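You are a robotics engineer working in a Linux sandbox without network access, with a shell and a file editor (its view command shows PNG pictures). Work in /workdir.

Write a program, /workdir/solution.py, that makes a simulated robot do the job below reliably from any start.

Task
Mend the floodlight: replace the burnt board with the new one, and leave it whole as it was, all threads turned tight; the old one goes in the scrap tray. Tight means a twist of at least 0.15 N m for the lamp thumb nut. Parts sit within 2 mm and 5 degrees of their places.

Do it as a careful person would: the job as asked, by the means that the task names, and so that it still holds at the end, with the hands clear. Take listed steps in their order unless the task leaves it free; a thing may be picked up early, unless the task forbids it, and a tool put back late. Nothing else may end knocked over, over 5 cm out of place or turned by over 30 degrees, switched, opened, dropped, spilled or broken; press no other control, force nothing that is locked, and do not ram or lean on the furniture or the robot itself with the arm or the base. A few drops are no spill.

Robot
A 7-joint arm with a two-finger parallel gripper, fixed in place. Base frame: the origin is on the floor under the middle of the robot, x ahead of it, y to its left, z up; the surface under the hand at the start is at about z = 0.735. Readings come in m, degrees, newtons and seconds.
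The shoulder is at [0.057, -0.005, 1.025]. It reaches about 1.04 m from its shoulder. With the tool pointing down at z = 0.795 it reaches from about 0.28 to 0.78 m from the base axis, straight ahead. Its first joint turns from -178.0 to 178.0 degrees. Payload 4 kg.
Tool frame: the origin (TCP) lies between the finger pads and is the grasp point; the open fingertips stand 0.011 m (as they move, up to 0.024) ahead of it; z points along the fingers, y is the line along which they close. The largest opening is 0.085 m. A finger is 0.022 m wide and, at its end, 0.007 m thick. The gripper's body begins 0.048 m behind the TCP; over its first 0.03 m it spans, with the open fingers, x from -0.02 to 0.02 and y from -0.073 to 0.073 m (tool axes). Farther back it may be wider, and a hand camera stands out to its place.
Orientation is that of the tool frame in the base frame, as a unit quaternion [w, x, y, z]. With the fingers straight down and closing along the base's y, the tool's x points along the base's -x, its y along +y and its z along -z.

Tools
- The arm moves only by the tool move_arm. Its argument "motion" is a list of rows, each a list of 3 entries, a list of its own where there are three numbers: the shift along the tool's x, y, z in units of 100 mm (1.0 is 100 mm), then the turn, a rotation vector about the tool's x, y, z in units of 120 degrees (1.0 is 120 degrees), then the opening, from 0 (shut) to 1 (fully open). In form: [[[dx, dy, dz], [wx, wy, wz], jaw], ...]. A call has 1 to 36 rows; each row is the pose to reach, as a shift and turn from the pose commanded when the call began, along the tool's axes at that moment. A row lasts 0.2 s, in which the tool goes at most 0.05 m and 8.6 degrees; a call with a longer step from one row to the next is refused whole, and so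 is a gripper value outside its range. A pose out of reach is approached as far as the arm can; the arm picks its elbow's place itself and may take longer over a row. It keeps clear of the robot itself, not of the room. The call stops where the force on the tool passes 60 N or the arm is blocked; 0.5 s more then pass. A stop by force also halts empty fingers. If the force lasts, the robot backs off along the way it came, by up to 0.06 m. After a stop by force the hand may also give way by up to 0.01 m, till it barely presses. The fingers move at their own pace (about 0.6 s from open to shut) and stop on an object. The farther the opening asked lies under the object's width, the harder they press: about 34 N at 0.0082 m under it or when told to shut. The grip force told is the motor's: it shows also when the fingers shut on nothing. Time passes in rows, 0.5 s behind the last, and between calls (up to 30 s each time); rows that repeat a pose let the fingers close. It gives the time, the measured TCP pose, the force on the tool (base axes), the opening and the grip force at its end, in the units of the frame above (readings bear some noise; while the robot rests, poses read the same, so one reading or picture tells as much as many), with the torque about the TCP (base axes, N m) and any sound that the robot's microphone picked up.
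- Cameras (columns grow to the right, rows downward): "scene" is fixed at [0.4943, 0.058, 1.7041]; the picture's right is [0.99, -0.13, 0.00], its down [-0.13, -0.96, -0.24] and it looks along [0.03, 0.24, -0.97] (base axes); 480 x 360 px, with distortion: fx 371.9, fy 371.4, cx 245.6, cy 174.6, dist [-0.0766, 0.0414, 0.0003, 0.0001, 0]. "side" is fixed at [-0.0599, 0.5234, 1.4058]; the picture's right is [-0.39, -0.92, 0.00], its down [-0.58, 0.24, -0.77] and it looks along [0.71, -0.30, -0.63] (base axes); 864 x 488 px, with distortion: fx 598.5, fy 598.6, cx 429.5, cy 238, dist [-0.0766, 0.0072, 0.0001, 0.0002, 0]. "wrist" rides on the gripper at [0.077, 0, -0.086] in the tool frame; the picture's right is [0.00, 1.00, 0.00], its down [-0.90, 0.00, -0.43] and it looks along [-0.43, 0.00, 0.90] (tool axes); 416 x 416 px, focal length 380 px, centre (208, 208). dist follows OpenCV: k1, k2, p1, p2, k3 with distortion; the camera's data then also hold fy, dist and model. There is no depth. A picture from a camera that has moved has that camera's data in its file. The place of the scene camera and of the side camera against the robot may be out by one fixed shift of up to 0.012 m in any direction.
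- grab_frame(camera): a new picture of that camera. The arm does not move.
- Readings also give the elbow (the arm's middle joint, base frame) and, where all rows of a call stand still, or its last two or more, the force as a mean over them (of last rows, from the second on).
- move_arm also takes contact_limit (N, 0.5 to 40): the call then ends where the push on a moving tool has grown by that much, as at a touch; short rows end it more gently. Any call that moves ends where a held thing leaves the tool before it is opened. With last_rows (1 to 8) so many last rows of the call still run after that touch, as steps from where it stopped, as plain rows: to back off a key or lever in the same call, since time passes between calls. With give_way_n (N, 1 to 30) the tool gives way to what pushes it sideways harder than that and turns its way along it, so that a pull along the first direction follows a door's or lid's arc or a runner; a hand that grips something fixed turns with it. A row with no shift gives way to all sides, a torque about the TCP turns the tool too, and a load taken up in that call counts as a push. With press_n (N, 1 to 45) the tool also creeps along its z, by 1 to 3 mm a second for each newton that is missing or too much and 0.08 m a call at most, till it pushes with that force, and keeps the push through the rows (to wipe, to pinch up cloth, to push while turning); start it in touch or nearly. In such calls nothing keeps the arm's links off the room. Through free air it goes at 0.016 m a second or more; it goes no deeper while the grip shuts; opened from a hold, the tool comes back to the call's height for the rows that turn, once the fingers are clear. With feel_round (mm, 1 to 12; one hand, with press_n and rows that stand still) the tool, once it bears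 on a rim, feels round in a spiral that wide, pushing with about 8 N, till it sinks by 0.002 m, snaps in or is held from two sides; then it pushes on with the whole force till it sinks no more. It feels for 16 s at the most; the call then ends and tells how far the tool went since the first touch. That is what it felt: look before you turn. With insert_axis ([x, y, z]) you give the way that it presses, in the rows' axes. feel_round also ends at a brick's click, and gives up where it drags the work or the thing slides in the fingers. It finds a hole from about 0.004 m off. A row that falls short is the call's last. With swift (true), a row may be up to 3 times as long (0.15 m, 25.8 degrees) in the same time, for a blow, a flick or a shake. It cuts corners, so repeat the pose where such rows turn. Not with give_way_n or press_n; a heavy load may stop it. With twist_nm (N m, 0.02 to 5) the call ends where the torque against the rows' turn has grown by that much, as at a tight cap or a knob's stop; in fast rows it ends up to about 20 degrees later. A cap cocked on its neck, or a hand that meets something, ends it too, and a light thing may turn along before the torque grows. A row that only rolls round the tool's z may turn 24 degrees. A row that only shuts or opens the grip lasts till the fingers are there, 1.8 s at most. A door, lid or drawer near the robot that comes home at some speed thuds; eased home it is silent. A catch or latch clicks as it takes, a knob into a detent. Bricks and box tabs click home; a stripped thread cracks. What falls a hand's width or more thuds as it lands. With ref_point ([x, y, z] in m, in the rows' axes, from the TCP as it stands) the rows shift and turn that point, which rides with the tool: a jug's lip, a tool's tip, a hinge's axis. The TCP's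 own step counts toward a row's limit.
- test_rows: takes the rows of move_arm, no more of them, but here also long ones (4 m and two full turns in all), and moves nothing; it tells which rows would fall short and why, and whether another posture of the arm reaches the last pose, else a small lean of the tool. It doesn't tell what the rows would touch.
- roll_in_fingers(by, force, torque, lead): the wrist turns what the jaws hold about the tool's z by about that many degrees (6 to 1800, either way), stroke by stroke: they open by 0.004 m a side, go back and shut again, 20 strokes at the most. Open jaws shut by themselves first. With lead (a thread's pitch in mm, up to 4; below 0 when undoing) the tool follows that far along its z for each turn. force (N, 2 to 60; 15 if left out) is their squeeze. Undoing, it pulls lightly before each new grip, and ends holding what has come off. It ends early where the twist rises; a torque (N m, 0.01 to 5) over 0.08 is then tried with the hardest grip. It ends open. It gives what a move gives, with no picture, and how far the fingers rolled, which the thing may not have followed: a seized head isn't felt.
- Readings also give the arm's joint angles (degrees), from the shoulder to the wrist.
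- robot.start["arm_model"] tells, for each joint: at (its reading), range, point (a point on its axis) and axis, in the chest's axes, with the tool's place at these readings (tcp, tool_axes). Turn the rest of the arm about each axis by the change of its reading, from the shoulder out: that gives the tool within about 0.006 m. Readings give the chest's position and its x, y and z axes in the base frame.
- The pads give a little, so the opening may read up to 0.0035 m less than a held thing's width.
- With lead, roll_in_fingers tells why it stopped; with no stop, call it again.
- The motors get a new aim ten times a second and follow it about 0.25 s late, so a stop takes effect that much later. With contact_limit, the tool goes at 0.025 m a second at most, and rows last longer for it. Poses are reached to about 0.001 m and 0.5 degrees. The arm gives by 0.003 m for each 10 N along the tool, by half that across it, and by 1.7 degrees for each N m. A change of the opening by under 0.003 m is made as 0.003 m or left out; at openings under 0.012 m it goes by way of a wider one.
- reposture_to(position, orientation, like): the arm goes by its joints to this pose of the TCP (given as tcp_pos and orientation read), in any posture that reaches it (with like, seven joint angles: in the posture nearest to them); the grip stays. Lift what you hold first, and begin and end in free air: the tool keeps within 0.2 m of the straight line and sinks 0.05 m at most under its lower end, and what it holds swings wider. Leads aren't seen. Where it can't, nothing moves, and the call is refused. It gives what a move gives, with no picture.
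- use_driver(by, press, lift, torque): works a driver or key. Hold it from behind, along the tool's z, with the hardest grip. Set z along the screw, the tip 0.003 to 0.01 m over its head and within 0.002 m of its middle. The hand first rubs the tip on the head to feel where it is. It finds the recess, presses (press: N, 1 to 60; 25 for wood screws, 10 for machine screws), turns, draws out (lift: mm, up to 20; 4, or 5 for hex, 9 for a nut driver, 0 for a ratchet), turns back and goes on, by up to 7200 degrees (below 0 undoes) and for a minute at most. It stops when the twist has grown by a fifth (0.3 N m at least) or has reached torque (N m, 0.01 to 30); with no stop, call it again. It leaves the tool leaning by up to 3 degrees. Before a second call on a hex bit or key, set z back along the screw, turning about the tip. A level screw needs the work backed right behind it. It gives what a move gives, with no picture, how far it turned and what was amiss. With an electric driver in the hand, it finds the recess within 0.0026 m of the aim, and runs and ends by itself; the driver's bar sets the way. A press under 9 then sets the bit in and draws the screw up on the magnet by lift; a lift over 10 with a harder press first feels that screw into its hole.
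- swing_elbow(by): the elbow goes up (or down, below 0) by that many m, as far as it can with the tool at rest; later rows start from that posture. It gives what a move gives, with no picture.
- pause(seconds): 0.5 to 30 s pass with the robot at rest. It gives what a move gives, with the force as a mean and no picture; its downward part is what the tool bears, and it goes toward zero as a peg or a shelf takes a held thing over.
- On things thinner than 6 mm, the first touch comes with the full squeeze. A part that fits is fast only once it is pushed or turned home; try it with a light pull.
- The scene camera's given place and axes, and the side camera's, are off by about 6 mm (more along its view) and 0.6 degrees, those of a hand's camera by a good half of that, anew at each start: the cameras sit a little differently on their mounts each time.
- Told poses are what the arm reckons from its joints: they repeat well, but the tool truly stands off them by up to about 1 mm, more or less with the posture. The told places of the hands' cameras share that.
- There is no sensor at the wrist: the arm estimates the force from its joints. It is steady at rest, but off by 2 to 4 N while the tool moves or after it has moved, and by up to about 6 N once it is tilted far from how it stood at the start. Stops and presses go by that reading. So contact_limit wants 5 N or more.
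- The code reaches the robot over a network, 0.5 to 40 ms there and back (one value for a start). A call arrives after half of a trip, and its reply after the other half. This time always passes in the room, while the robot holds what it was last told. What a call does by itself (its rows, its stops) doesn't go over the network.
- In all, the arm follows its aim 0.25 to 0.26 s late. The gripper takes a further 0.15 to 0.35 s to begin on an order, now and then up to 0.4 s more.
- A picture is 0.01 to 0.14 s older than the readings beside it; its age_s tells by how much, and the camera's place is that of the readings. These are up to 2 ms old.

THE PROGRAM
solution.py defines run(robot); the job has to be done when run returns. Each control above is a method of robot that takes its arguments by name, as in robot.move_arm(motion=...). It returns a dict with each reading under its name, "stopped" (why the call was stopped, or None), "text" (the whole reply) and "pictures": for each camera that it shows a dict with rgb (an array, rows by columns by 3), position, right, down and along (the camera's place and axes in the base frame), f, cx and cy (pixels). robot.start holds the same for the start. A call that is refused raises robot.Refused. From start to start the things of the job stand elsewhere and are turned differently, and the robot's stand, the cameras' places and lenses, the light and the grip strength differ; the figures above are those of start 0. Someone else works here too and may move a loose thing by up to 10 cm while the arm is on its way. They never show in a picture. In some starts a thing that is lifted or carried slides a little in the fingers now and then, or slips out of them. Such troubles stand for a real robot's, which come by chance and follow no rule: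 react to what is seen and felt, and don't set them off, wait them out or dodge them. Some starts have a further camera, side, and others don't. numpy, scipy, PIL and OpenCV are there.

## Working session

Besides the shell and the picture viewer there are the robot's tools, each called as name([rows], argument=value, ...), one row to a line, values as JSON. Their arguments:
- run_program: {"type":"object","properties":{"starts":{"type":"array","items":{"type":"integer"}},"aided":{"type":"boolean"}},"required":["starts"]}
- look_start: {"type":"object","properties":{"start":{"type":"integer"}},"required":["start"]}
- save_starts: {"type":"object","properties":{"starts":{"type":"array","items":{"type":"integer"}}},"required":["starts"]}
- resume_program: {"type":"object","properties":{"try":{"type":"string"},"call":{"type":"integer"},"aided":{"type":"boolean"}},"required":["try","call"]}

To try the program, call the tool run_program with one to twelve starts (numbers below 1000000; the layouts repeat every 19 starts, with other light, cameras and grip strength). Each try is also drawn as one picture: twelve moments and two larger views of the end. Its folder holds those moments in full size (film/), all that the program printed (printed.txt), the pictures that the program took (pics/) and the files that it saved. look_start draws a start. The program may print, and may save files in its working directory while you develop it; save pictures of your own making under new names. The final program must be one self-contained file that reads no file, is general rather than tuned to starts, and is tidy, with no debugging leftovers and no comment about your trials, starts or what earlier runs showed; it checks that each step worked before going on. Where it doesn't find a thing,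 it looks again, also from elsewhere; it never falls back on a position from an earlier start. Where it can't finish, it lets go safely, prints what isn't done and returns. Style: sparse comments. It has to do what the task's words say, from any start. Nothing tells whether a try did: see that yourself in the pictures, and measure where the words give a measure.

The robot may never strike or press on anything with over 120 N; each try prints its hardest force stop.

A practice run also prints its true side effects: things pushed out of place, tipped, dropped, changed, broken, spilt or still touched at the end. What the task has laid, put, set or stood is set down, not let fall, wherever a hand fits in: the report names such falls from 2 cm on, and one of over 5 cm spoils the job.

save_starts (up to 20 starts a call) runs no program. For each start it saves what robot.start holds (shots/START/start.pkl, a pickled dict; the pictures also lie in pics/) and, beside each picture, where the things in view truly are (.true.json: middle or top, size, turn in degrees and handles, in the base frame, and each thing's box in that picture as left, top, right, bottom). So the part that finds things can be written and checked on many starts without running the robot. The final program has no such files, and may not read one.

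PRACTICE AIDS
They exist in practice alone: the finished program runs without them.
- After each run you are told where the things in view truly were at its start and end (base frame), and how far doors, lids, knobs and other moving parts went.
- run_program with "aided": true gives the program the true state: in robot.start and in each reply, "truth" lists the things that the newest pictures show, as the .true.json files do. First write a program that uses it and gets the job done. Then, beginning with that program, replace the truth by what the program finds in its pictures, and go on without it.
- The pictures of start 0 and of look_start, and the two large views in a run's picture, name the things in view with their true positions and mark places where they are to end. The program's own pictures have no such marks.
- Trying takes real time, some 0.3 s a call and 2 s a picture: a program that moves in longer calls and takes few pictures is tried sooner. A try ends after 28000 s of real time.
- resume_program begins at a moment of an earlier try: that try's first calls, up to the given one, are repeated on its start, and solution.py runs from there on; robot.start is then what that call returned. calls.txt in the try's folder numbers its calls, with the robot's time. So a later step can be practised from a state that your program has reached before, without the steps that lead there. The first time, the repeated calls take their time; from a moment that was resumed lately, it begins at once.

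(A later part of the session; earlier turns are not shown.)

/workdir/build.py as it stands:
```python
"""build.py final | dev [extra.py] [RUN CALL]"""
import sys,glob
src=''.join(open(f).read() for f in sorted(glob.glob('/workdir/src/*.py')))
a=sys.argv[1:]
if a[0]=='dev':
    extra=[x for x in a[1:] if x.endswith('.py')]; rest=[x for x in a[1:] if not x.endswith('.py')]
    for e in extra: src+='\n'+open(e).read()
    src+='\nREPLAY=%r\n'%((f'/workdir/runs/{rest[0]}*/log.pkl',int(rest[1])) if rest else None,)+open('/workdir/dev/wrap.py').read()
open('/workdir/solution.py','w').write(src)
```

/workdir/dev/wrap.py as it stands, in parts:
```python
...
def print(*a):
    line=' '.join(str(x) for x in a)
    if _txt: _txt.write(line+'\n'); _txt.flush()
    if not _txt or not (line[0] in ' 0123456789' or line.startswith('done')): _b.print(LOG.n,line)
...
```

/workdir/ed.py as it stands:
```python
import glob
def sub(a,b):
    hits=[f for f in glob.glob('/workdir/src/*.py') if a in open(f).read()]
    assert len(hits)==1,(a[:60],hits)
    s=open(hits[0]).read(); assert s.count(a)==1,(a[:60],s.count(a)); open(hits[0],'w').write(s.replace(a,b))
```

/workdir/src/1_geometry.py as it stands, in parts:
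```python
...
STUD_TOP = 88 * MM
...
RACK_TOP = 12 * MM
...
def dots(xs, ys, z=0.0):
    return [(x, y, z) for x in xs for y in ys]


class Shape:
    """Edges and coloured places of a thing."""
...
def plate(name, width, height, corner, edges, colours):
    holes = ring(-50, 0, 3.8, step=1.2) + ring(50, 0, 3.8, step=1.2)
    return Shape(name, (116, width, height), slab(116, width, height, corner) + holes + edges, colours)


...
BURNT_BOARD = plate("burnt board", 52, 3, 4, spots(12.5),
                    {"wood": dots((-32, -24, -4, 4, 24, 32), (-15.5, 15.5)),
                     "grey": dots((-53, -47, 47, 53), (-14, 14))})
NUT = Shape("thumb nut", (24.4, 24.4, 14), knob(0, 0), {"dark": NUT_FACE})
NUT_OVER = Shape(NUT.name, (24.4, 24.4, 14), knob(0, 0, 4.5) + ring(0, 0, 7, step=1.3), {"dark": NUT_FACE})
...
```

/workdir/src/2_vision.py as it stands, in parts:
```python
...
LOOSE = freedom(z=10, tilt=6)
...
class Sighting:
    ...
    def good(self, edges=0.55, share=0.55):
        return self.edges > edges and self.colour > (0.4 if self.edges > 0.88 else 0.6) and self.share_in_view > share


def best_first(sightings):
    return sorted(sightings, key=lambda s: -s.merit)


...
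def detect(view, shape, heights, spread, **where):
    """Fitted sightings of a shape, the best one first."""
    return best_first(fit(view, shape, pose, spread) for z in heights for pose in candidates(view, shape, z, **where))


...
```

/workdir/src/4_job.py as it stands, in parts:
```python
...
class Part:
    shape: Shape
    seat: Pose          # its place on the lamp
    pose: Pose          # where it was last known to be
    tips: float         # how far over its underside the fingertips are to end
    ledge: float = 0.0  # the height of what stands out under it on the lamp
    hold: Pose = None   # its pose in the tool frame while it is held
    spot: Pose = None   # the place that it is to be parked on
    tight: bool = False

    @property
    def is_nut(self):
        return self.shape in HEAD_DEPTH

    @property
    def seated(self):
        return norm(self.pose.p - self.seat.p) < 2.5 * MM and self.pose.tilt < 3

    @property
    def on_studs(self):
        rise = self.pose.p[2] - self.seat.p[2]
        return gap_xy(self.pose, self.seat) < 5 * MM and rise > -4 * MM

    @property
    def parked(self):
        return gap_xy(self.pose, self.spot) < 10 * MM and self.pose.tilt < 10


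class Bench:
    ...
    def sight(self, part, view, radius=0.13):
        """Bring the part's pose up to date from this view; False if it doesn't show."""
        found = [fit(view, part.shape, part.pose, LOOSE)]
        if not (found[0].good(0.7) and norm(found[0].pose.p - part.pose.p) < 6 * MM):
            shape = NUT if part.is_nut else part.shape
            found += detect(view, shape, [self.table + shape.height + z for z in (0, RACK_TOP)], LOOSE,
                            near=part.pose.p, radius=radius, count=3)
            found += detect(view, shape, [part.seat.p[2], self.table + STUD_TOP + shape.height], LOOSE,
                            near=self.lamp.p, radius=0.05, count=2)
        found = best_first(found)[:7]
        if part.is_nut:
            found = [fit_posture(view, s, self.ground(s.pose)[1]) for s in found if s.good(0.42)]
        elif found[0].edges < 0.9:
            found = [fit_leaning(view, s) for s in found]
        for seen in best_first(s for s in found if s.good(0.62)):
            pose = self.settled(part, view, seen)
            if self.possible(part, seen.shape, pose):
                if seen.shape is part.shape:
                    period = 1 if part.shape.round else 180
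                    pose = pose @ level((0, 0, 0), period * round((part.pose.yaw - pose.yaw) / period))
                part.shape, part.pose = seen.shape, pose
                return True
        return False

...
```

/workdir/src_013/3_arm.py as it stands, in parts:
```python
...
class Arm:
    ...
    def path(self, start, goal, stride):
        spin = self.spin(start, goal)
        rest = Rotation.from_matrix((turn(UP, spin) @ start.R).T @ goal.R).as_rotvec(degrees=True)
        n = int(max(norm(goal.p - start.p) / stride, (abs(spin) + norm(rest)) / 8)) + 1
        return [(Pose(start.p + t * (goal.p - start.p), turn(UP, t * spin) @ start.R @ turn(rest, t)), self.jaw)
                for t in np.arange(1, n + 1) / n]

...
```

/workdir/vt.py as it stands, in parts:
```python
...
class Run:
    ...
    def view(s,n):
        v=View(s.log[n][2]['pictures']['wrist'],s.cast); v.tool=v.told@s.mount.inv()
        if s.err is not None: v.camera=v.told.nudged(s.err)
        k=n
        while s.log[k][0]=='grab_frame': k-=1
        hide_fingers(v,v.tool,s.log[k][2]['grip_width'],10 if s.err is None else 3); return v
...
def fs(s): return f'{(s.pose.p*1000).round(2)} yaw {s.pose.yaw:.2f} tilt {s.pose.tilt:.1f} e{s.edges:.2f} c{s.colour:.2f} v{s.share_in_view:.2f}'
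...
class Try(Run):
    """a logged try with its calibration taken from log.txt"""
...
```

View /workdir/v/m.png

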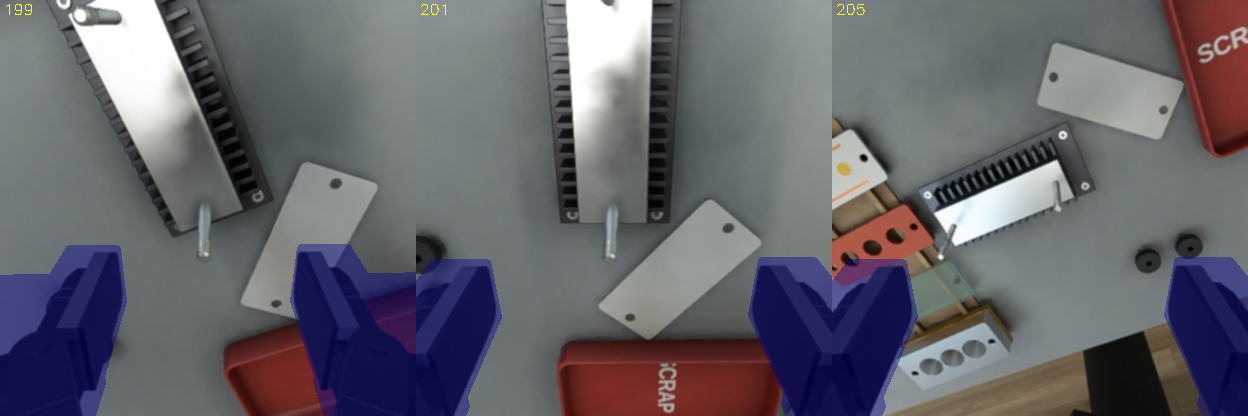

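```bash
cd /workdir; cat > e3.py <<'E'
from ed import sub
sub('''NUT = Shape("thumb nut", (24.4''','''BURNT_BACK = plate(BURNT_BOARD.name, 52, 3, 4, [], {"grey": dots((-30, -26, -2, 2, 26, 30), (-2, 2))})
NUT = Shape("thumb nut", (24.4''')
sub('''    tight: bool = False

''','''    tight: bool = False

    def __post_init__(self):
        self.faces = [self.shape] + [BURNT_BACK] * (self.shape is BURNT_BOARD)

''')
sub('''            shape = NUT if part.is_nut else part.shape
            found += detect(view, shape, [self.table + shape.height + z for z in (0, RACK_TOP)], LOOSE,
                            near=part.pose.p, radius=radius, count=3)
            found += detect(view, shape, [part.seat.p[2], self.table + STUD_TOP + shape.height], LOOSE,
                            near=self.lamp.p, radius=0.05, count=2)
''','''            for shape in part.faces:
                found += detect(view, shape, [self.table + shape.height + z for z in (0, RACK_TOP)], LOOSE,
                                near=part.pose.p, radius=radius, count=3)
                found += detect(view, shape, [part.seat.p[2], self.table + STUD_TOP + shape.height], LOOSE,
                                near=self.lamp.p, radius=0.05, count=2)
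''')
E
python3 e3.py; cat > t31.py <<'E'
from vt import *
r=Try('016_start53')
for n in (199,201,203,205,207):
    v=r.view(n)
    print(n,[fs(s) for s in detect(v,BURNT_BACK,[0.738,0.750],LOOSE,count=3)[:3]])
# false positives: views where the burnt board is face up or absent
for name in ('016_start56','016_start57'):
    r=Try(name)
    for n in r.pics[7::4]:
        ss=[s for s in detect(r.view(n),BURNT_BACK,[0.738,0.750,0.776],LOOSE,count=2) if s.good(0.5)]
        if ss: print(name,n,[fs(s) for s in ss[:2]])
E
timeout 550 python3 t31.py
```

```text
199 ['[622.46 378.45 735.36] yaw 94.24 tilt 0.9 e0.92 c1.00 v0.82', '[620.5  382.61 739.42] yaw 93.66 tilt 3.2 e0.83 c1.00 v0.82', '[509.85 415.58 742.16] yaw 134.95 tilt 8.5 e0.68 c1.00 v1.00']
201 ['[622.72 378.93 735.94] yaw 94.03 tilt 1.5 e0.92 c1.00 v1.00', '[620.9  381.35 738.82] yaw 93.51 tilt 3.0 e0.89 c1.00 v1.00', '[508.04 423.36 754.58] yaw 134.72 tilt 2.0 e0.73 c1.00 v1.00']
203 ['[621.95 378.05 734.97] yaw 94.39 tilt 0.5 e0.96 c1.00 v1.00', '[621.5  378.52 736.27] yaw 94.52 tilt 0.5 e0.96 c1.00 v1.00', '[496.93 425.9  734.92] yaw 134.92 tilt 6.8 e0.86 c1.00 v1.00']
205 ['[620.54 379.8  738.8 ] yaw 94.56 tilt 0.1 e1.00 c1.00 v1.00', '[620.56 379.83 739.19] yaw 94.53 tilt 0.5 e1.00 c1.00 v1.00', '[293.4  426.21 756.55] yaw 140.29 tilt 4.9 e0.82 c1.00 v1.00']
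207 ['[620.61 379.89 738.13] yaw 94.56 tilt 0.5 e1.00 c1.00 v1.00', '[620.56 379.85 738.56] yaw 94.53 tilt 0.2 e1.00 c1.00 v1.00', '[513.   441.91 736.8 ] yaw 134.87 tilt 0.3 e0.79 c1.00 v1.00']
016_start56 21 ['[384.85 419.49 751.06] yaw 118.00 tilt 1.2 e0.69 c1.00 v1.00', '[385.29 419.21 749.32] yaw 117.81 tilt 0.6 e0.69 c1.00 v1.00']
016_start56 31 ['[482.05 256.05 778.46] yaw 135.17 tilt 6.4 e0.80 c1.00 v0.78', '[495.41 278.04 747.82] yaw 134.87 tilt 1.8 e0.80 c1.00 v0.97']
016_start56 97 ['[238.51 237.24 773.04] yaw 118.15 tilt 1.1 e0.61 c1.00 v1.00']
016_start56 116 ['[404.42 223.52 735.86] yaw 125.02 tilt 2.6 e0.87 c1.00 v0.94', '[491.15 246.75 775.79] yaw 134.81 tilt 1.6 e0.58 c1.00 v1.00']
016_start56 133 ['[382.91 213.37 737.64] yaw 125.57 tilt 2.3 e0.79 c1.00 v1.00', '[391.52 200.79 736.92] yaw 125.56 tilt 2.6 e0.53 c1.00 v0.91']
016_start56 182 ['[452.75 276.85 776.96] yaw 134.57 tilt 2.7 e0.54 c0.67 v0.72']
016_start56 199 ['[468.47 303.17 773.82] yaw 45.61 tilt 2.9 e0.56 c1.00 v0.55', '[468.4  297.44 752.78] yaw 45.14 tilt 1.1 e0.51 c0.92 v0.67']
016_start56 215 ['[385.9  418.84 750.8 ] yaw 117.81 tilt 0.6 e0.65 c1.00 v1.00', '[386.58 411.29 733.94] yaw 117.80 tilt 0.7 e0.58 c1.00 v1.00']
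016_start56 231 ['[472.19 263.15 741.69] yaw 135.56 tilt 2.1 e0.73 c1.00 v1.00', '[482.06 246.5  777.66] yaw 135.60 tilt 3.1 e0.72 c1.00 v1.00']
016_start56 261 ['[259.9  340.26 745.59] yaw 118.11 tilt 1.8 e0.92 c1.00 v0.81', '[271.31 319.56 744.82] yaw 118.30 tilt 2.0 e0.77 c1.00 v0.73']
016_start56 274 ['[467.86 265.56 752.  ] yaw 45.48 tilt 0.7 e0.57 c1.00 v1.00']
016_start56 288 ['[258.08 340.33 748.58] yaw 118.41 tilt 1.6 e0.76 c1.00 v0.94', '[258.71 339.15 742.61] yaw 118.19 tilt 0.5 e0.73 c1.00 v1.00']
016_start56 319 ['[497.15 233.35 738.23] yaw 135.25 tilt 1.4 e0.83 c1.00 v1.00', '[494.68 236.02 747.96] yaw 135.81 tilt 3.5 e0.82 c1.00 v1.00']
016_start56 378 ['[444.48 236.8  747.46] yaw 134.77 tilt 8.5 e0.76 c1.00 v0.75', '[451.78 237.19 764.05] yaw 135.01 tilt 3.2 e0.83 c1.00 v0.62']
016_start56 393 ['[488.95 268.39 752.77] yaw 134.70 tilt 5.8 e0.78 c1.00 v1.00', '[491.31 269.29 738.99] yaw 134.91 tilt 9.9 e0.74 c1.00 v1.00']
016_start56 408 ['[491.85 270.48 754.22] yaw 135.63 tilt 4.3 e0.80 c1.00 v0.90', '[500.48 268.3  735.32] yaw 135.49 tilt 1.3 e0.69 c1.00 v0.96']
016_start56 421 ['[575.93 177.28 743.67] yaw 48.17 tilt 0.5 e0.69 c1.00 v0.58']
016_start57 21 ['[467.71 496.82 754.34] yaw 137.81 tilt 4.1 e0.68 c1.00 v0.93', '[571.39 230.76 766.76] yaw 134.28 tilt 5.6 e0.79 c0.75 v1.00']
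016_start57 86 ['[566.66 232.99 753.11] yaw 135.41 tilt 0.5 e0.84 c1.00 v1.00', '[564.45 235.13 764.86] yaw 135.40 tilt 2.9 e0.81 c1.00 v1.00']
016_start57 99 ['[391.18 210.89 758.12] yaw 96.99 tilt 4.2 e0.94 c1.00 v1.00', '[390.99 208.13 755.97] yaw 96.54 tilt 6.0 e0.91 c1.00 v1.00']
016_start57 117 ['[411.45 356.56 735.74] yaw 47.02 tilt 4.6 e0.54 c1.00 v0.62', '[407.3  358.75 744.47] yaw 47.16 tilt 5.7 e0.55 c1.00 v0.58']
016_start57 131 ['[441.52 326.7  739.62] yaw 137.94 tilt 7.4 e0.81 c1.00 v1.00', '[441.6  326.58 738.48] yaw 138.20 tilt 10.2 e0.77 c1.00 v1.00']
016_start57 149 ['[361.16 381.13 744.05] yaw 136.93 tilt 2.1 e0.95 c1.00 v1.00', '[364.35 378.15 742.41] yaw 136.92 tilt 2.8 e0.77 c1.00 v1.00']
016_start57 163 ['[435.25 279.02 760.3 ] yaw 107.88 tilt 5.5 e0.86 c0.92 v1.00', '[438.72 268.71 760.25] yaw 107.78 tilt 4.2 e0.57 c1.00 v1.00']
016_start57 178 ['[363.17 382.39 747.51] yaw 135.96 tilt 3.2 e0.72 c1.00 v0.75', '[364.98 383.31 742.13] yaw 136.50 tilt 0.9 e0.70 c1.00 v0.76']
016_start57 195 ['[471.52 483.32 749.14] yaw 137.08 tilt 1.0 e0.65 c1.00 v0.76', '[456.94 498.16 745.97] yaw 137.17 tilt 1.8 e0.57 c1.00 v0.99']
016_start57 212 ['[725.57 153.34 745.15] yaw 133.30 tilt 2.7 e0.52 c1.00 v1.00', '[725.92 153.44 745.22] yaw 133.54 tilt 3.3 e0.50 c1.00 v1.00']
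016_start57 227 ['[469.03 496.83 751.78] yaw 137.13 tilt 0.4 e0.62 c1.00 v0.60', '[454.65 498.53 749.82] yaw 137.16 tilt 0.5 e0.51 c1.00 v0.95']
016_start57 272 ['[533.31 263.95 734.16] yaw 45.31 tilt 1.6 e0.54 c1.00 v1.00']
016_start57 288 ['[550.23 261.13 754.2 ] yaw 135.64 tilt 0.4 e0.59 c1.00 v1.00']
016_start57 384 ['[566.19 264.4  742.8 ] yaw 135.36 tilt 0.5 e0.74 c1.00 v0.97', '[559.5  267.01 753.77] yaw 135.17 tilt 9.0 e0.67 c1.00 v0.98']
016_start57 396 ['[566.31 263.9  743.84] yaw 135.29 tilt 0.3 e0.73 c1.00 v0.97', '[565.86 261.31 752.17] yaw 135.05 tilt 7.2 e0.71 c1.00 v0.96']
016_start57 408 ['[518.91 293.02 731.63] yaw 135.29 tilt 8.7 e0.72 c1.00 v0.82', '[530.97 255.86 775.65] yaw 136.15 tilt 2.8 e0.60 c1.00 v0.75']
```

```bash
cd /workdir; python3 - <<'E'
import glob,re,collections,numpy as np
st=collections.defaultdict(list)
for d in sorted(glob.glob('runs/01[0-4]_*')):
    try: L=open(d+'/log.txt').read().split('\n')
    except OSError: continue
    if any('INJECT' in l for l in L): continue
    where=None
    for l in L:
        m=re.match(r'(\d+) PIC ?(\S*)',l)
        if m: where=m[2]; first=True; n=m[1]; continue
        if re.match(r'\d',l): where=None
        if where is not None and ' fit ' in l and first:
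            first=False
            name=re.match(r' *fit (\D+?) \[',l)[1]; e=float(re.search(r' e(\d\.\d+)',l)[1])
            st[(name,where.split('>')[-1])].append(e)
for k,v in sorted(st.items()):
    v=np.sort(v); print(k,len(v),v[:8],np.median(v))
E
```

```text
('burnt board', '') 24 [0.92 0.94 0.95 0.95 0.95 0.96 0.96 0.96] 0.97
('burnt board', 'check_hold') 23 [0.71 0.71 0.72 0.73 0.74 0.74 0.74 0.74] 0.76
('burnt board', 'pick_up') 48 [0.71 0.72 0.73 0.73 0.73 0.74 0.74 0.74] 0.795
('cover pane', '') 44 [0.13 0.79 0.85 0.87 0.89 0.92 0.92 0.93] 0.98
('cover pane', 'check_hold') 63 [0.92 0.93 0.93 0.93 0.94 0.94 0.95 0.95] 0.98
('cover pane', 'look_at') 16 [0.06 0.06 0.08 0.13 0.17 0.18 0.18 0.2 ] 0.56
('cover pane', 'pick_up') 121 [0.55 0.63 0.85 0.86 0.88 0.88 0.89 0.89] 0.96
('front frame', '') 40 [0.54 0.89 0.92 0.93 0.93 0.93 0.93 0.93] 0.97
('front frame', 'check_hold') 54 [0.86 0.87 0.87 0.88 0.89 0.89 0.89 0.89] 0.93
('front frame', 'pick_up') 80 [0.85 0.87 0.88 0.9  0.91 0.91 0.92 0.92] 0.94
('new board', '') 23 [0.88 0.91 0.91 0.93 0.93 0.93 0.94 0.95] 0.95
('new board', 'check_hold') 46 [0.85 0.85 0.88 0.88 0.88 0.88 0.88 0.88] 0.91
('new board', 'look_at') 31 [0.45 0.58 0.6  0.61 0.61 0.65 0.65 0.65] 0.99
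('new board', 'pick_up') 48 [0.9  0.9  0.91 0.91 0.91 0.91 0.92 0.92] 0.95
('reflector block', '') 44 [0.83 0.84 0.84 0.85 0.86 0.86 0.86 0.86] 0.91
('reflector block', 'check_hold') 64 [0.79 0.82 0.83 0.83 0.83 0.84 0.84 0.84] 0.88
('reflector block', 'look_at') 1 [0.02] 0.02
('reflector block', 'pick_up') 94 [0.03 0.73 0.8  0.8  0.81 0.82 0.82 0.83] 0.88
('spacer plate', '') 48 [0.   0.57 0.64 0.65 0.78 0.81 0.84 0.84] 0.955
('spacer plate', 'check_hold') 69 [0.58 0.78 0.78 0.78 0.8  0.8  0.81 0.81] 0.87
('spacer plate', 'pick_up') 96 [0.72 0.74 0.76 0.77 0.77 0.79 0.8  0.8 ] 0.89
('thumb nut', '') 75 [0.92 0.92 0.95 0.95 0.96 0.96 0.96 0.96] 1.0
('thumb nut', 'check_hold') 76 [0.91 0.95 0.96 0.96 0.98 0.98 0.98 1.  ] 1.0
('thumb nut', 'nut_rise') 286 [0.28 0.38 0.38 0.47 0.51 0.53 0.53 0.54] 0.91
('thumb nut', 'pick_up') 60 [0.86 0.87 0.88 0.88 0.88 0.9  0.9  0.9 ] 0.96
```

```bash
cd /workdir; cat > e4.py <<'E'
from ed import sub
sub('''        found = best_first(found)[:7]
''','''        found = best_first(s for s in found if s.shape is not BURNT_BACK or s.good(0.86, 0.7))[:7] or found[:1]
''')
sub('''        for seen in best_first(s for s in found if s.good(0.62)):
''','''        for seen in best_first(s for s in found if s.good(0.69 if part.is_nut else 0.62)):
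''')
E
python3 e4.py; python3 - <<'E'
import sys; sys.path.insert(0,'/workdir')
from ed import sub
sub('''[:7] or found[:1]
''','''[:7]
''')
sub("        elif found[0].edges < 0.9:","        elif not any(s.edges > 0.9 for s in found[:1]):")
E
grep -n "def sight" -A28 src/4_job.py; python3 build.py dev
```

```text
198:    def sight(self, part, view, radius=0.13):
199-        """Bring the part's pose up to date from this view; False if it doesn't show."""
200-        found = [fit(view, part.shape, part.pose, LOOSE)]
201-        if not (found[0].good(0.7) and norm(found[0].pose.p - part.pose.p) < 6 * MM):
202-            for shape in part.faces:
203-                found += detect(view, shape, [self.table + shape.height + z for z in (0, RACK_TOP)], LOOSE,
204-                                near=part.pose.p, radius=radius, count=3)
205-                found += detect(view, shape, [part.seat.p[2], self.table + STUD_TOP + shape.height], LOOSE,
206-                                near=self.lamp.p, radius=0.05, count=2)
207-        found = best_first(s for s in found if s.shape is not BURNT_BACK or s.good(0.86, 0.7))[:7]
208-        if part.is_nut:
209-            found = [fit_posture(view, s, self.ground(s.pose)[1]) for s in found if s.good(0.42)]
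210-        elif not any(s.edges > 0.9 for s in found[:1]):
211-            found = [fit_leaning(view, s) for s in found]
212-        for seen in best_first(s for s in found if s.good(0.69 if part.is_nut else 0.62)):
213-            pose = self.settled(part, view, seen)
214-            if self.possible(part, seen.shape, pose):
215-                if seen.shape is part.shape:
216-                    period = 1 if part.shape.round else 180
217-                    pose = pose @ level((0, 0, 0), period * round((part.pose.yaw - pose.yaw) / period))
218-                part.shape, part.pose = seen.shape, pose
219-                return True
220-        return False
221-
222-    def locate(self, part):
223-        """Look for the part where it last was, and then all round."""
224-        near = self.look_at(part.pose.p, TRAVEL, self.arm.handy(part.pose).yaw)
225-        if not (self.sight(part, near, 0.2) or any(self.sight(part, view, 1.0) for view in self.looks_around(part.pose))):
226-            raise Trouble(f"the {part.shape.name} can't be found")
```

run_program(starts=[61,100,101,102,103,104])

```text
start 61: the program ran to its end; ended at 846 s after 354 calls; force stops 0; side effects: none; picture: runs/017_start61/film.png
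truly, at the start (base frame, m): new board middle [0.47, 0.595, 0.749], turned -55.0 degrees; spacer plate middle [0.47, 0.4, 0.78], turned -45.0 degrees; reflector block middle [0.47, 0.4, 0.792], turned -45.0 degrees; cover pane middle [0.47, 0.4, 0.804], turned -45.0 degrees; front frame middle [0.47, 0.4, 0.811], turned -45.0 degrees; lamp thumb nut middle [0.435, 0.435, 0.822], turned -45.0 degrees; lamp thumb nut middle [0.506, 0.364, 0.822], turned -45.0 degrees; burnt board middle [0.47, 0.4, 0.775], turned -45.0 degrees; scrap tray top [0.667, 0.364, 0.739], turned -61.0 degrees; blue shipping box right front ear middle [0.088, 0.625, 0.736], turned to -0.0 degrees (shut 90.0, open 0.0); o-ring tin middle [0.202, 0.612, 0.744], turned -37.0 degrees; blue shipping box right side middle [0.15, 0.686, 0.736], turned to 0.0 degrees (shut 90.0, open 0.0); blue shipping box inner wall middle [-0.031, 0.669, 0.736], turned to -0.0 degrees (shut 90.0, open 0.0); blue shipping box wall top middle [-0.012, 0.688, 0.736], turned to -0.0 degrees (shut 90.0, open 0.0); blue shipping box front wall middle [0.007, 0.707, 0.736], turned to -0.0 degrees (shut 90.0, open 0.0); spare cell case middle [0.279, 0.689, 0.744], turned -49.0 degrees
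truly, at the end (base frame, m): new board middle [0.47, 0.4, 0.775], turned -45.0 degrees; spacer plate middle [0.47, 0.4, 0.78], turned -45.0 degrees; reflector block middle [0.47, 0.4, 0.792], turned -45.0 degrees; cover pane middle [0.47, 0.4, 0.804], turned -45.0 degrees; front frame middle [0.47, 0.4, 0.811], turned -45.0 degrees; lamp thumb nut middle [0.435, 0.435, 0.822], turned 42.0 degrees; lamp thumb nut middle [0.506, 0.364, 0.822], turned 11.0 degrees; burnt board middle [0.669, 0.363, 0.741], turned -153.0 degrees; scrap tray top [0.667, 0.365, 0.739], turned -61.0 degrees; scrap tray middle [0.667, 0.365, 0.747], turned -61.0 degrees; ribbed parts rest middle [0.385, 0.534, 0.741], turned -55.0 degrees; leaflet middle [0.746, 0.605, 0.868], turned -44.0 degrees
truly, parts that move: blue shipping box right front ear turns from 90 (shut) to 0 (open) degrees: -0 at the start, -0 to -0 on the way, -0 at the end; blue shipping box right side turns from 90 (shut) to 0 (open) degrees: 0 at the start, 0 to 0 on the way, 0 at the end; blue shipping box inner wall turns from 90 (shut) to 0 (open) degrees: -0 at the start, -0 to -0 on the way, -0 at the end; blue shipping box wall top turns from 90 (shut) to 0 (open) degrees: -0 at the start, -0 to -0 on the way, -0 at the end; blue shipping box front wall turns from 90 (shut) to 0 (open) degrees: -0 at the start, -0 to -0 on the way, -0 at the end; blue shipping box right back ear turns from 90 (shut) to 0 (open) degrees: 0 at the start, 0 to 0 on the way, 0 at the end; blue shipping box right lid wing turns from 90 (shut) to 0 (open) degrees: 0 at the start, 0 to 0 on the way, 0 at the end
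352 The floodlight is mended.

start 100: the program ran to its end; ended at 881 s after 390 calls; force stops 0; side effects: none; picture: runs/017_start100/film.png
truly, at the start (base frame, m): new board middle [0.321, 0.552, 0.749], turned -65.0 degrees; spacer plate middle [0.4, 0.4, 0.78], turned -45.0 degrees; reflector block middle [0.4, 0.4, 0.792], turned -45.0 degrees; cover pane middle [0.4, 0.4, 0.804], turned -45.0 degrees; front frame middle [0.4, 0.4, 0.811], turned -45.0 degrees; lamp thumb nut middle [0.364, 0.435, 0.822], turned -45.0 degrees; lamp thumb nut middle [0.435, 0.364, 0.822], turned -45.0 degrees; burnt board middle [0.4, 0.4, 0.775], turned -45.0 degrees; scrap tray top [0.531, 0.214, 0.739], turned -62.0 degrees; ribbed parts rest middle [0.226, 0.507, 0.741], turned -65.0 degrees; scrap tray middle [0.531, 0.214, 0.747], turned -62.0 degrees; o-ring tin middle [0.131, 0.612, 0.744], turned -37.0 degrees
truly, at the end (base frame, m): new board middle [0.4, 0.4, 0.775], turned -45.0 degrees; spacer plate middle [0.4, 0.4, 0.78], turned -45.0 degrees; reflector block middle [0.4, 0.4, 0.792], turned -45.0 degrees; cover pane middle [0.4, 0.4, 0.804], turned -45.0 degrees; front frame middle [0.4, 0.4, 0.811], turned -45.0 degrees; lamp thumb nut middle [0.364, 0.435, 0.822], turned 52.0 degrees; lamp thumb nut middle [0.435, 0.364, 0.822], turned 46.0 degrees; burnt board middle [0.53, 0.215, 0.741], turned -152.0 degrees; scrap tray top [0.53, 0.214, 0.739], turned -62.0 degrees; scrap tray middle [0.53, 0.214, 0.747], turned -62.0 degrees; ribbed parts rest middle [0.226, 0.507, 0.741], turned -65.0 degrees; leaflet middle [0.723, 0.527, 0.868], turned -54.0 degrees
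truly, parts that move: blue shipping box right lid wing turns from 90 (shut) to 0 (open) degrees: 0 at the start, 0 to 0 on the way, 0 at the end; blue shipping box right front ear turns from 90 (shut) to 0 (open) degrees: -0 at the start, -0 to -0 on the way, -0 at the end; blue shipping box inner wall turns from 90 (shut) to 0 (open) degrees: -0 at the start, -0 to -0 on the way, -0 at the end; blue shipping box wall top turns from 90 (shut) to 0 (open) degrees: -0 at the start, -0 to -0 on the way, -0 at the end; blue shipping box front wall turns from 90 (shut) to 0 (open) degrees: -0 at the start, -0 to -0 on the way, -0 at the end; blue shipping box lid turns from 90 (shut) to 0 (open) degrees: -0 at the start, -0 to -0 on the way, -0 at the end
140 Looking again: the spacer plate slipped out of the fingers.
295 Looking again: the thumb nut sat askew in the fingers.
388 The floodlight is mended.

start 101: the program ran to its end; ended at 796 s after 345 calls; force stops 0; side effects: none; picture: runs/017_start101/film.png
truly, at the start (base frame, m): new board middle [0.433, 0.581, 0.749], turned -62.0 degrees; spacer plate middle [0.435, 0.435, 0.78], turned -45.0 degrees; reflector block middle [0.435, 0.435, 0.792], turned -45.0 degrees; cover pane middle [0.435, 0.435, 0.804], turned -45.0 degrees; front frame middle [0.435, 0.435, 0.811], turned -45.0 degrees; lamp thumb nut middle [0.4, 0.47, 0.822], turned -45.0 degrees; lamp thumb nut middle [0.47, 0.4, 0.822], turned -45.0 degrees; burnt board middle [0.435, 0.435, 0.775], turned -45.0 degrees; scrap tray top [0.565, 0.373, 0.739], turned -23.0 degrees; ribbed parts rest middle [0.34, 0.532, 0.741], turned -62.0 degrees; scrap tray middle [0.565, 0.373, 0.747], turned -23.0 degrees
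truly, at the end (base frame, m): new board middle [0.435, 0.435, 0.775], turned -45.0 degrees; spacer plate middle [0.435, 0.435, 0.78], turned -45.0 degrees; reflector block middle [0.435, 0.435, 0.792], turned -45.0 degrees; cover pane middle [0.435, 0.435, 0.804], turned -45.0 degrees; front frame middle [0.436, 0.435, 0.811], turned -45.0 degrees; lamp thumb nut middle [0.4, 0.47, 0.822], turned 50.0 degrees; lamp thumb nut middle [0.47, 0.4, 0.822], turned 48.0 degrees; burnt board middle [0.565, 0.373, 0.741], turned -113.0 degrees; scrap tray top [0.565, 0.373, 0.739], turned -23.0 degrees; scrap tray middle [0.565, 0.373, 0.747], turned -23.0 degrees; ribbed parts rest middle [0.34, 0.532, 0.741], turned -62.0 degrees; leaflet middle [0.693, 0.608, 0.868], turned -39.0 degrees
truly, parts that move: blue shipping box right side turns from 90 (shut) to 0 (open) degrees: 0 at the start, 0 to 0 on the way, 0 at the end; blue shipping box right back ear turns from 90 (shut) to 0 (open) degrees: 0 at the start, 0 to 0 on the way, 0 at the end; blue shipping box right front ear turns from 90 (shut) to 0 (open) degrees: -0 at the start, -0 to -0 on the way, -0 at the end; blue shipping box right lid wing turns from 90 (shut) to 0 (open) degrees: 0 at the start, 0 to 0 on the way, 0 at the end
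343 The floodlight is mended.

start 102: the program ran to its end; ended at 831 s after 362 calls; force stops 0; side effects: none; picture: runs/017_start102/film.png
truly, at the start (base frame, m): new board middle [0.345, 0.601, 0.749], turned -40.0 degrees; spacer plate middle [0.47, 0.4, 0.78], turned -45.0 degrees; reflector block middle [0.47, 0.4, 0.792], turned -45.0 degrees; cover pane middle [0.47, 0.4, 0.804], turned -45.0 degrees; front frame middle [0.47, 0.4, 0.811], turned -45.0 degrees; lamp thumb nut middle [0.435, 0.435, 0.822], turned -45.0 degrees; lamp thumb nut middle [0.506, 0.364, 0.822], turned -45.0 degrees; burnt board middle [0.47, 0.4, 0.775], turned -45.0 degrees; scrap tray top [0.614, 0.331, 0.739], turned -41.0 degrees; ribbed parts rest middle [0.277, 0.521, 0.741], turned -40.0 degrees; o-ring tin middle [0.202, 0.612, 0.744], turned -37.0 degrees; scrap tray middle [0.614, 0.331, 0.747], turned -41.0 degrees
truly, at the end (base frame, m): new board middle [0.471, 0.4, 0.775], turned -45.0 degrees; spacer plate middle [0.471, 0.4, 0.78], turned -45.0 degrees; reflector block middle [0.471, 0.4, 0.792], turned -45.0 degrees; cover pane middle [0.47, 0.4, 0.804], turned -45.0 degrees; front frame middle [0.471, 0.4, 0.811], turned -45.0 degrees; lamp thumb nut middle [0.435, 0.435, 0.822], turned 50.0 degrees; lamp thumb nut middle [0.506, 0.364, 0.822], turned 42.0 degrees; burnt board middle [0.614, 0.33, 0.741], turned -132.0 degrees; scrap tray top [0.614, 0.331, 0.739], turned -41.0 degrees; scrap tray middle [0.614, 0.331, 0.747], turned -41.0 degrees; leaflet middle [0.742, 0.554, 0.868], turned -53.0 degrees; ribbed parts rest middle [0.277, 0.521, 0.741], turned -40.0 degrees
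truly, parts that move: blue shipping box right side turns from 90 (shut) to 0 (open) degrees: 0 at the start, 0 to 0 on the way, 0 at the end; blue shipping box right back ear turns from 90 (shut) to 0 (open) degrees: 0 at the start, 0 to 0 on the way, 0 at the end; blue shipping box right lid wing turns from 90 (shut) to 0 (open) degrees: 0 at the start, 0 to 0 on the way, 0 at the end; blue shipping box right front ear turns from 90 (shut) to 0 (open) degrees: -0 at the start, -0 to -0 on the way, -0 at the end; blue shipping box inner wall turns from 90 (shut) to 0 (open) degrees: -0 at the start, -0 to -0 on the way, -0 at the end; blue shipping box front wall turns from 90 (shut) to 0 (open) degrees: -0 at the start, -0 to -0 on the way, -0 at the end
110 Looking again: the cover pane slipped out of the fingers.
360 The floodlight is mended.

start 103: the program ran to its end; ended at 830 s after 349 calls; force stops 0; side effects: none; picture: runs/017_start103/film.png
truly, at the start (base frame, m): new board middle [0.453, 0.436, 0.749], turned -44.0 degrees; spacer plate middle [0.541, 0.258, 0.78], turned -45.0 degrees; reflector block middle [0.541, 0.258, 0.792], turned -45.0 degrees; cover pane middle [0.541, 0.258, 0.804], turned -45.0 degrees; front frame middle [0.541, 0.258, 0.811], turned -45.0 degrees; lamp thumb nut middle [0.506, 0.293, 0.822], turned -45.0 degrees; lamp thumb nut middle [0.576, 0.223, 0.822], turned -45.0 degrees; burnt board middle [0.541, 0.258, 0.775], turned -45.0 degrees; scrap tray top [0.652, 0.113, 0.739], turned -27.0 degrees; o-ring tin middle [0.272, 0.47, 0.744], turned -37.0 degrees; blue shipping box right front ear middle [0.159, 0.483, 0.736], turned to -0.0 degrees (shut 90.0, open 0.0); ribbed parts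 rest middle [0.38, 0.361, 0.741], turned -44.0 degrees; blue shipping box right side middle [0.221, 0.545, 0.736], turned to 0.0 degrees (shut 90.0, open 0.0); spare cell case middle [0.35, 0.548, 0.744], turned -49.0 degrees; blue shipping box right back ear middle [0.281, 0.605, 0.736], turned to 0.0 degrees (shut 90.0, open 0.0); blue shipping box front wall middle [0.078, 0.566, 0.736], turned to -0.0 degrees (shut 90.0, open 0.0)
truly, at the end (base frame, m): new board middle [0.541, 0.258, 0.775], turned -45.0 degrees; spacer plate middle [0.541, 0.258, 0.78], turned -45.0 degrees; reflector block middle [0.541, 0.259, 0.792], turned -45.0 degrees; cover pane middle [0.541, 0.258, 0.804], turned -45.0 degrees; front frame middle [0.54, 0.259, 0.811], turned -45.0 degrees; lamp thumb nut middle [0.506, 0.293, 0.822], turned 53.0 degrees; lamp thumb nut middle [0.576, 0.223, 0.822], turned 34.0 degrees; burnt board middle [0.652, 0.114, 0.741], turned -116.0 degrees; scrap tray top [0.652, 0.113, 0.739], turned -27.0 degrees; scrap tray middle [0.652, 0.113, 0.747], turned -27.0 degrees; leaflet middle [0.807, 0.41, 0.868], turned -50.0 degrees; ribbed parts rest middle [0.38, 0.361, 0.741], turned -44.0 degrees
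truly, parts that move: blue shipping box right front ear turns from 90 (shut) to 0 (open) degrees: -0 at the start, -0 to -0 on the way, -0 at the end; blue shipping box right side turns from 90 (shut) to 0 (open) degrees: 0 at the start, 0 to 0 on the way, 0 at the end; blue shipping box right back ear turns from 90 (shut) to 0 (open) degrees: 0 at the start, 0 to 0 on the way, 0 at the end; blue shipping box front wall turns from 90 (shut) to 0 (open) degrees: -0 at the start, -0 to -0 on the way, -0 at the end; blue shipping box right lid wing turns from 90 (shut) to 0 (open) degrees: 0 at the start, 0 to 0 on the way, 0 at the end; blue shipping box inner wall turns from 90 (shut) to 0 (open) degrees: -0 at the start, -0 to -0 on the way, -0 at the end
347 The floodlight is mended.

start 104: the program ran to its end; ended at 814 s after 348 calls; force stops 0; side effects: none; picture: runs/017_start104/film.png
truly, at the start (base frame, m): new board middle [0.489, 0.436, 0.749], turned -57.0 degrees; spacer plate middle [0.541, 0.258, 0.78], turned -45.0 degrees; reflector block middle [0.541, 0.258, 0.792], turned -45.0 degrees; cover pane middle [0.541, 0.258, 0.804], turned -45.0 degrees; front frame middle [0.541, 0.258, 0.811], turned -45.0 degrees; lamp thumb nut middle [0.506, 0.293, 0.822], turned -45.0 degrees; lamp thumb nut middle [0.576, 0.223, 0.822], turned -45.0 degrees; burnt board middle [0.541, 0.258, 0.775], turned -45.0 degrees; scrap tray top [0.663, 0.167, 0.739], turned -62.0 degrees
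truly, at the end (base frame, m): new board middle [0.541, 0.258, 0.775], turned -45.0 degrees; spacer plate middle [0.54, 0.259, 0.78], turned -45.0 degrees; reflector block middle [0.541, 0.259, 0.792], turned -45.0 degrees; cover pane middle [0.541, 0.259, 0.804], turned -45.0 degrees; front frame middle [0.541, 0.259, 0.811], turned -45.0 degrees; lamp thumb nut middle [0.506, 0.293, 0.822], turned 55.0 degrees; lamp thumb nut middle [0.576, 0.223, 0.822], turned 54.0 degrees; burnt board middle [0.662, 0.167, 0.741], turned -152.0 degrees; scrap tray top [0.664, 0.167, 0.739], turned -62.0 degrees; scrap tray middle [0.664, 0.167, 0.747], turned -62.0 degrees; leaflet middle [0.731, 0.466, 0.868], turned -42.0 degrees; ribbed parts rest middle [0.401, 0.379, 0.741], turned -57.0 degrees
truly, parts that move: blue shipping box right side turns from 90 (shut) to 0 (open) degrees: 0 at the start, 0 to 0 on the way, 0 at the end; blue shipping box right back ear turns from 90 (shut) to 0 (open) degrees: 0 at the start, 0 to 0 on the way, 0 at the end; blue shipping box right lid wing turns from 90 (shut) to 0 (open) degrees: 0 at the start, 0 to 0 on the way, 0 at the end; blue shipping box right front ear turns from 90 (shut) to 0 (open) degrees: -0 at the start, -0 to -0 on the way, -0 at the end; blue shipping box wall top turns from 90 (shut) to 0 (open) degrees: -0 at the start, -0 to -0 on the way, -0 at the end
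346 The floodlight is mended.
```

```bash
cd /workdir; python3 odd.py 017 | cut -c1-190
```

```text
== 017_start100
  s6 140 feel_to: 140 pick_up>lift>feel_to t367.8 [399.7 400.6 871.1] F [0.0, 0.4, 0.3] w37.7/0 j 22 49 -51 83 40 66 54 | stopped in row 9: the held thing left the tool; the commanded pose i
  s6 140 feel_to: Looking again: the spacer plate slipped out of the fingers.
  s6 142 : fit spacer plate [398.  401.7 790.7] y134.6 t2.6 e0.56 c0.00 v1.00
  s6 142 : detect spacer plate 1.9s [460.6 453.5 741.8] y114.8 t1.1 e0.99 c1.00 v0.85 
  s7 172 check_hold: HOLD [ 0.25  0.38 12.98] [ 0.8 -0.1  0.1] was [ 0.12  0.   10.58] [ 0.5 -0.   0.6]
  s13 287 check_hold: HOLD [-2.78  0.24 12.18] [-0.1  0.3 -0. ] was [-0.67  0.   12.23] [-0.1  0.3 -0. ]
  s13 295 go: Looking again: the thumb nut sat askew in the fingers.
  s15 388 : The floodlight is mended.
== 017_start101
  s15 343 : The floodlight is mended.
== 017_start102
  s4 110 feel_to: 110 set_down>travel>feel_to t319.7 [249.2 487.5 853.8] F [0.3, 0.8, 0.2] w35.9/2 j 43 48 -45 85 36 61 42 | stopped in row 2: the held thing left the tool; the commanded pos
  s4 110 feel_to: Looking again: the cover pane slipped out of the fingers.
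  s4 113 : fit cover pane [470.  399.3 807. ] y134.8 t0.0 e0.00 c0.00 v0.00
  s4 113 : detect cover pane 1.0s [240.1 479.5 751.3] y134.6 t1.3 e1.00 c0.86 v1.00 
  s4 126 check_hold: HOLD [-34.97  -0.48  18.74] [ 2.7 11.6  2.2] was [-39.95   0.    17.  ] [-0.3 -0.   0.1]
  s11 253 check_hold: HOLD [ 0.96 -0.44  8.47] [0.3 0.1 0.1] was [-0.43  0.    8.58] [ 0.2 -0.3  0.1]
  s15 360 : The floodlight is mended.
== 017_start103
  s14 305 pick_up: fit thumb nut [489.1 126.3 751. ] y135.4 t0.2 e0.01 c0.00 v1.00
  s14 305 pick_up: detect thumb nut 0.2s [457.6 182.4 752.2] y0.0 t0.4 e1.00 c1.00 v1.00 
  s14 328 nut_rise: fit thumb nut [576.8 221.9 832.7] y138.0 t0.0 e0.58 c1.00 v1.00
  s14 343 tighten: 343 screw_on>tighten t805.6 [576.7 221.8 840.7] F [-2.7, 1.2, -0.6] w36.0/0 j 32 45 17 78 -14 58 -158 | it turns too hard, or the strokes slip, at about 0.29 N m {'fingers
  s15 347 : The floodlight is mended.
== 017_start104
  s3 91 check_hold: HOLD [-0.04 -0.17 10.53] [ 0.4 -0.6 -0.2] was [0.01 0.   5.63] [ 0.1 -0.2 -0.1]
  s11 235 check_hold: HOLD [-0.29 -0.18 11.34] [-0.1 -0.1 -0.2] was [-0.45  0.    8.79] [ 0.1 -0.1  0.1]
  s15 346 : The floodlight is mended.
== 017_start61
  s1 52 check_hold: HOLD [-1.22 -0.11 11.71] [0. 0. 0.] was [ 0.    0.   11.71] [0. 0. 0.]
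  s2 82 check_hold: HOLD [-1.24 -0.11 11.69] [ 0. -0.  0.] was [ 0.    0.   11.71] [0. 0. 0.]
  s3 99 check_hold: HOLD [-0.89 -0.16  7.94] [-0.2  0.2 -0.1] was [-0.06  0.    5.66] [ 0.   0.2 -0. ]
  s6 150 check_hold: HOLD [-0.94 -0.14 15.6 ] [-0.2 -0.4 -0.1] was [ 0.4   0.   14.97] [-0.2 -0.2 -0. ]
  s7 166 check_hold: HOLD [-0.32  0.05 13.16] [0.5 0.8 0.1] was [ 0.04  0.   10.43] [ 0.4  0.  -0.1]
  s9 209 check_hold: fit spacer plate [470.5 400.1 857.1] y135.5 t2.3 e0.58 c1.00 v0.87
  s9 209 check_hold: HOLD [-0.75 -0.25 14.17] [-2.3 -0.5 -0.1] was [-0.01  0.    9.07] [-0.3 -0.5  0.1]
  s14 331 nut_rise: fit thumb nut [505.9 364.7 833.9] y136.2 t0.0 e0.50 c1.00 v1.00
  s14 337 nut_rise: fit thumb nut [505.9 364.6 832.5] y135.2 t0.0 e0.54 c1.00 v1.00
  s15 352 : The floodlight is mended.
```

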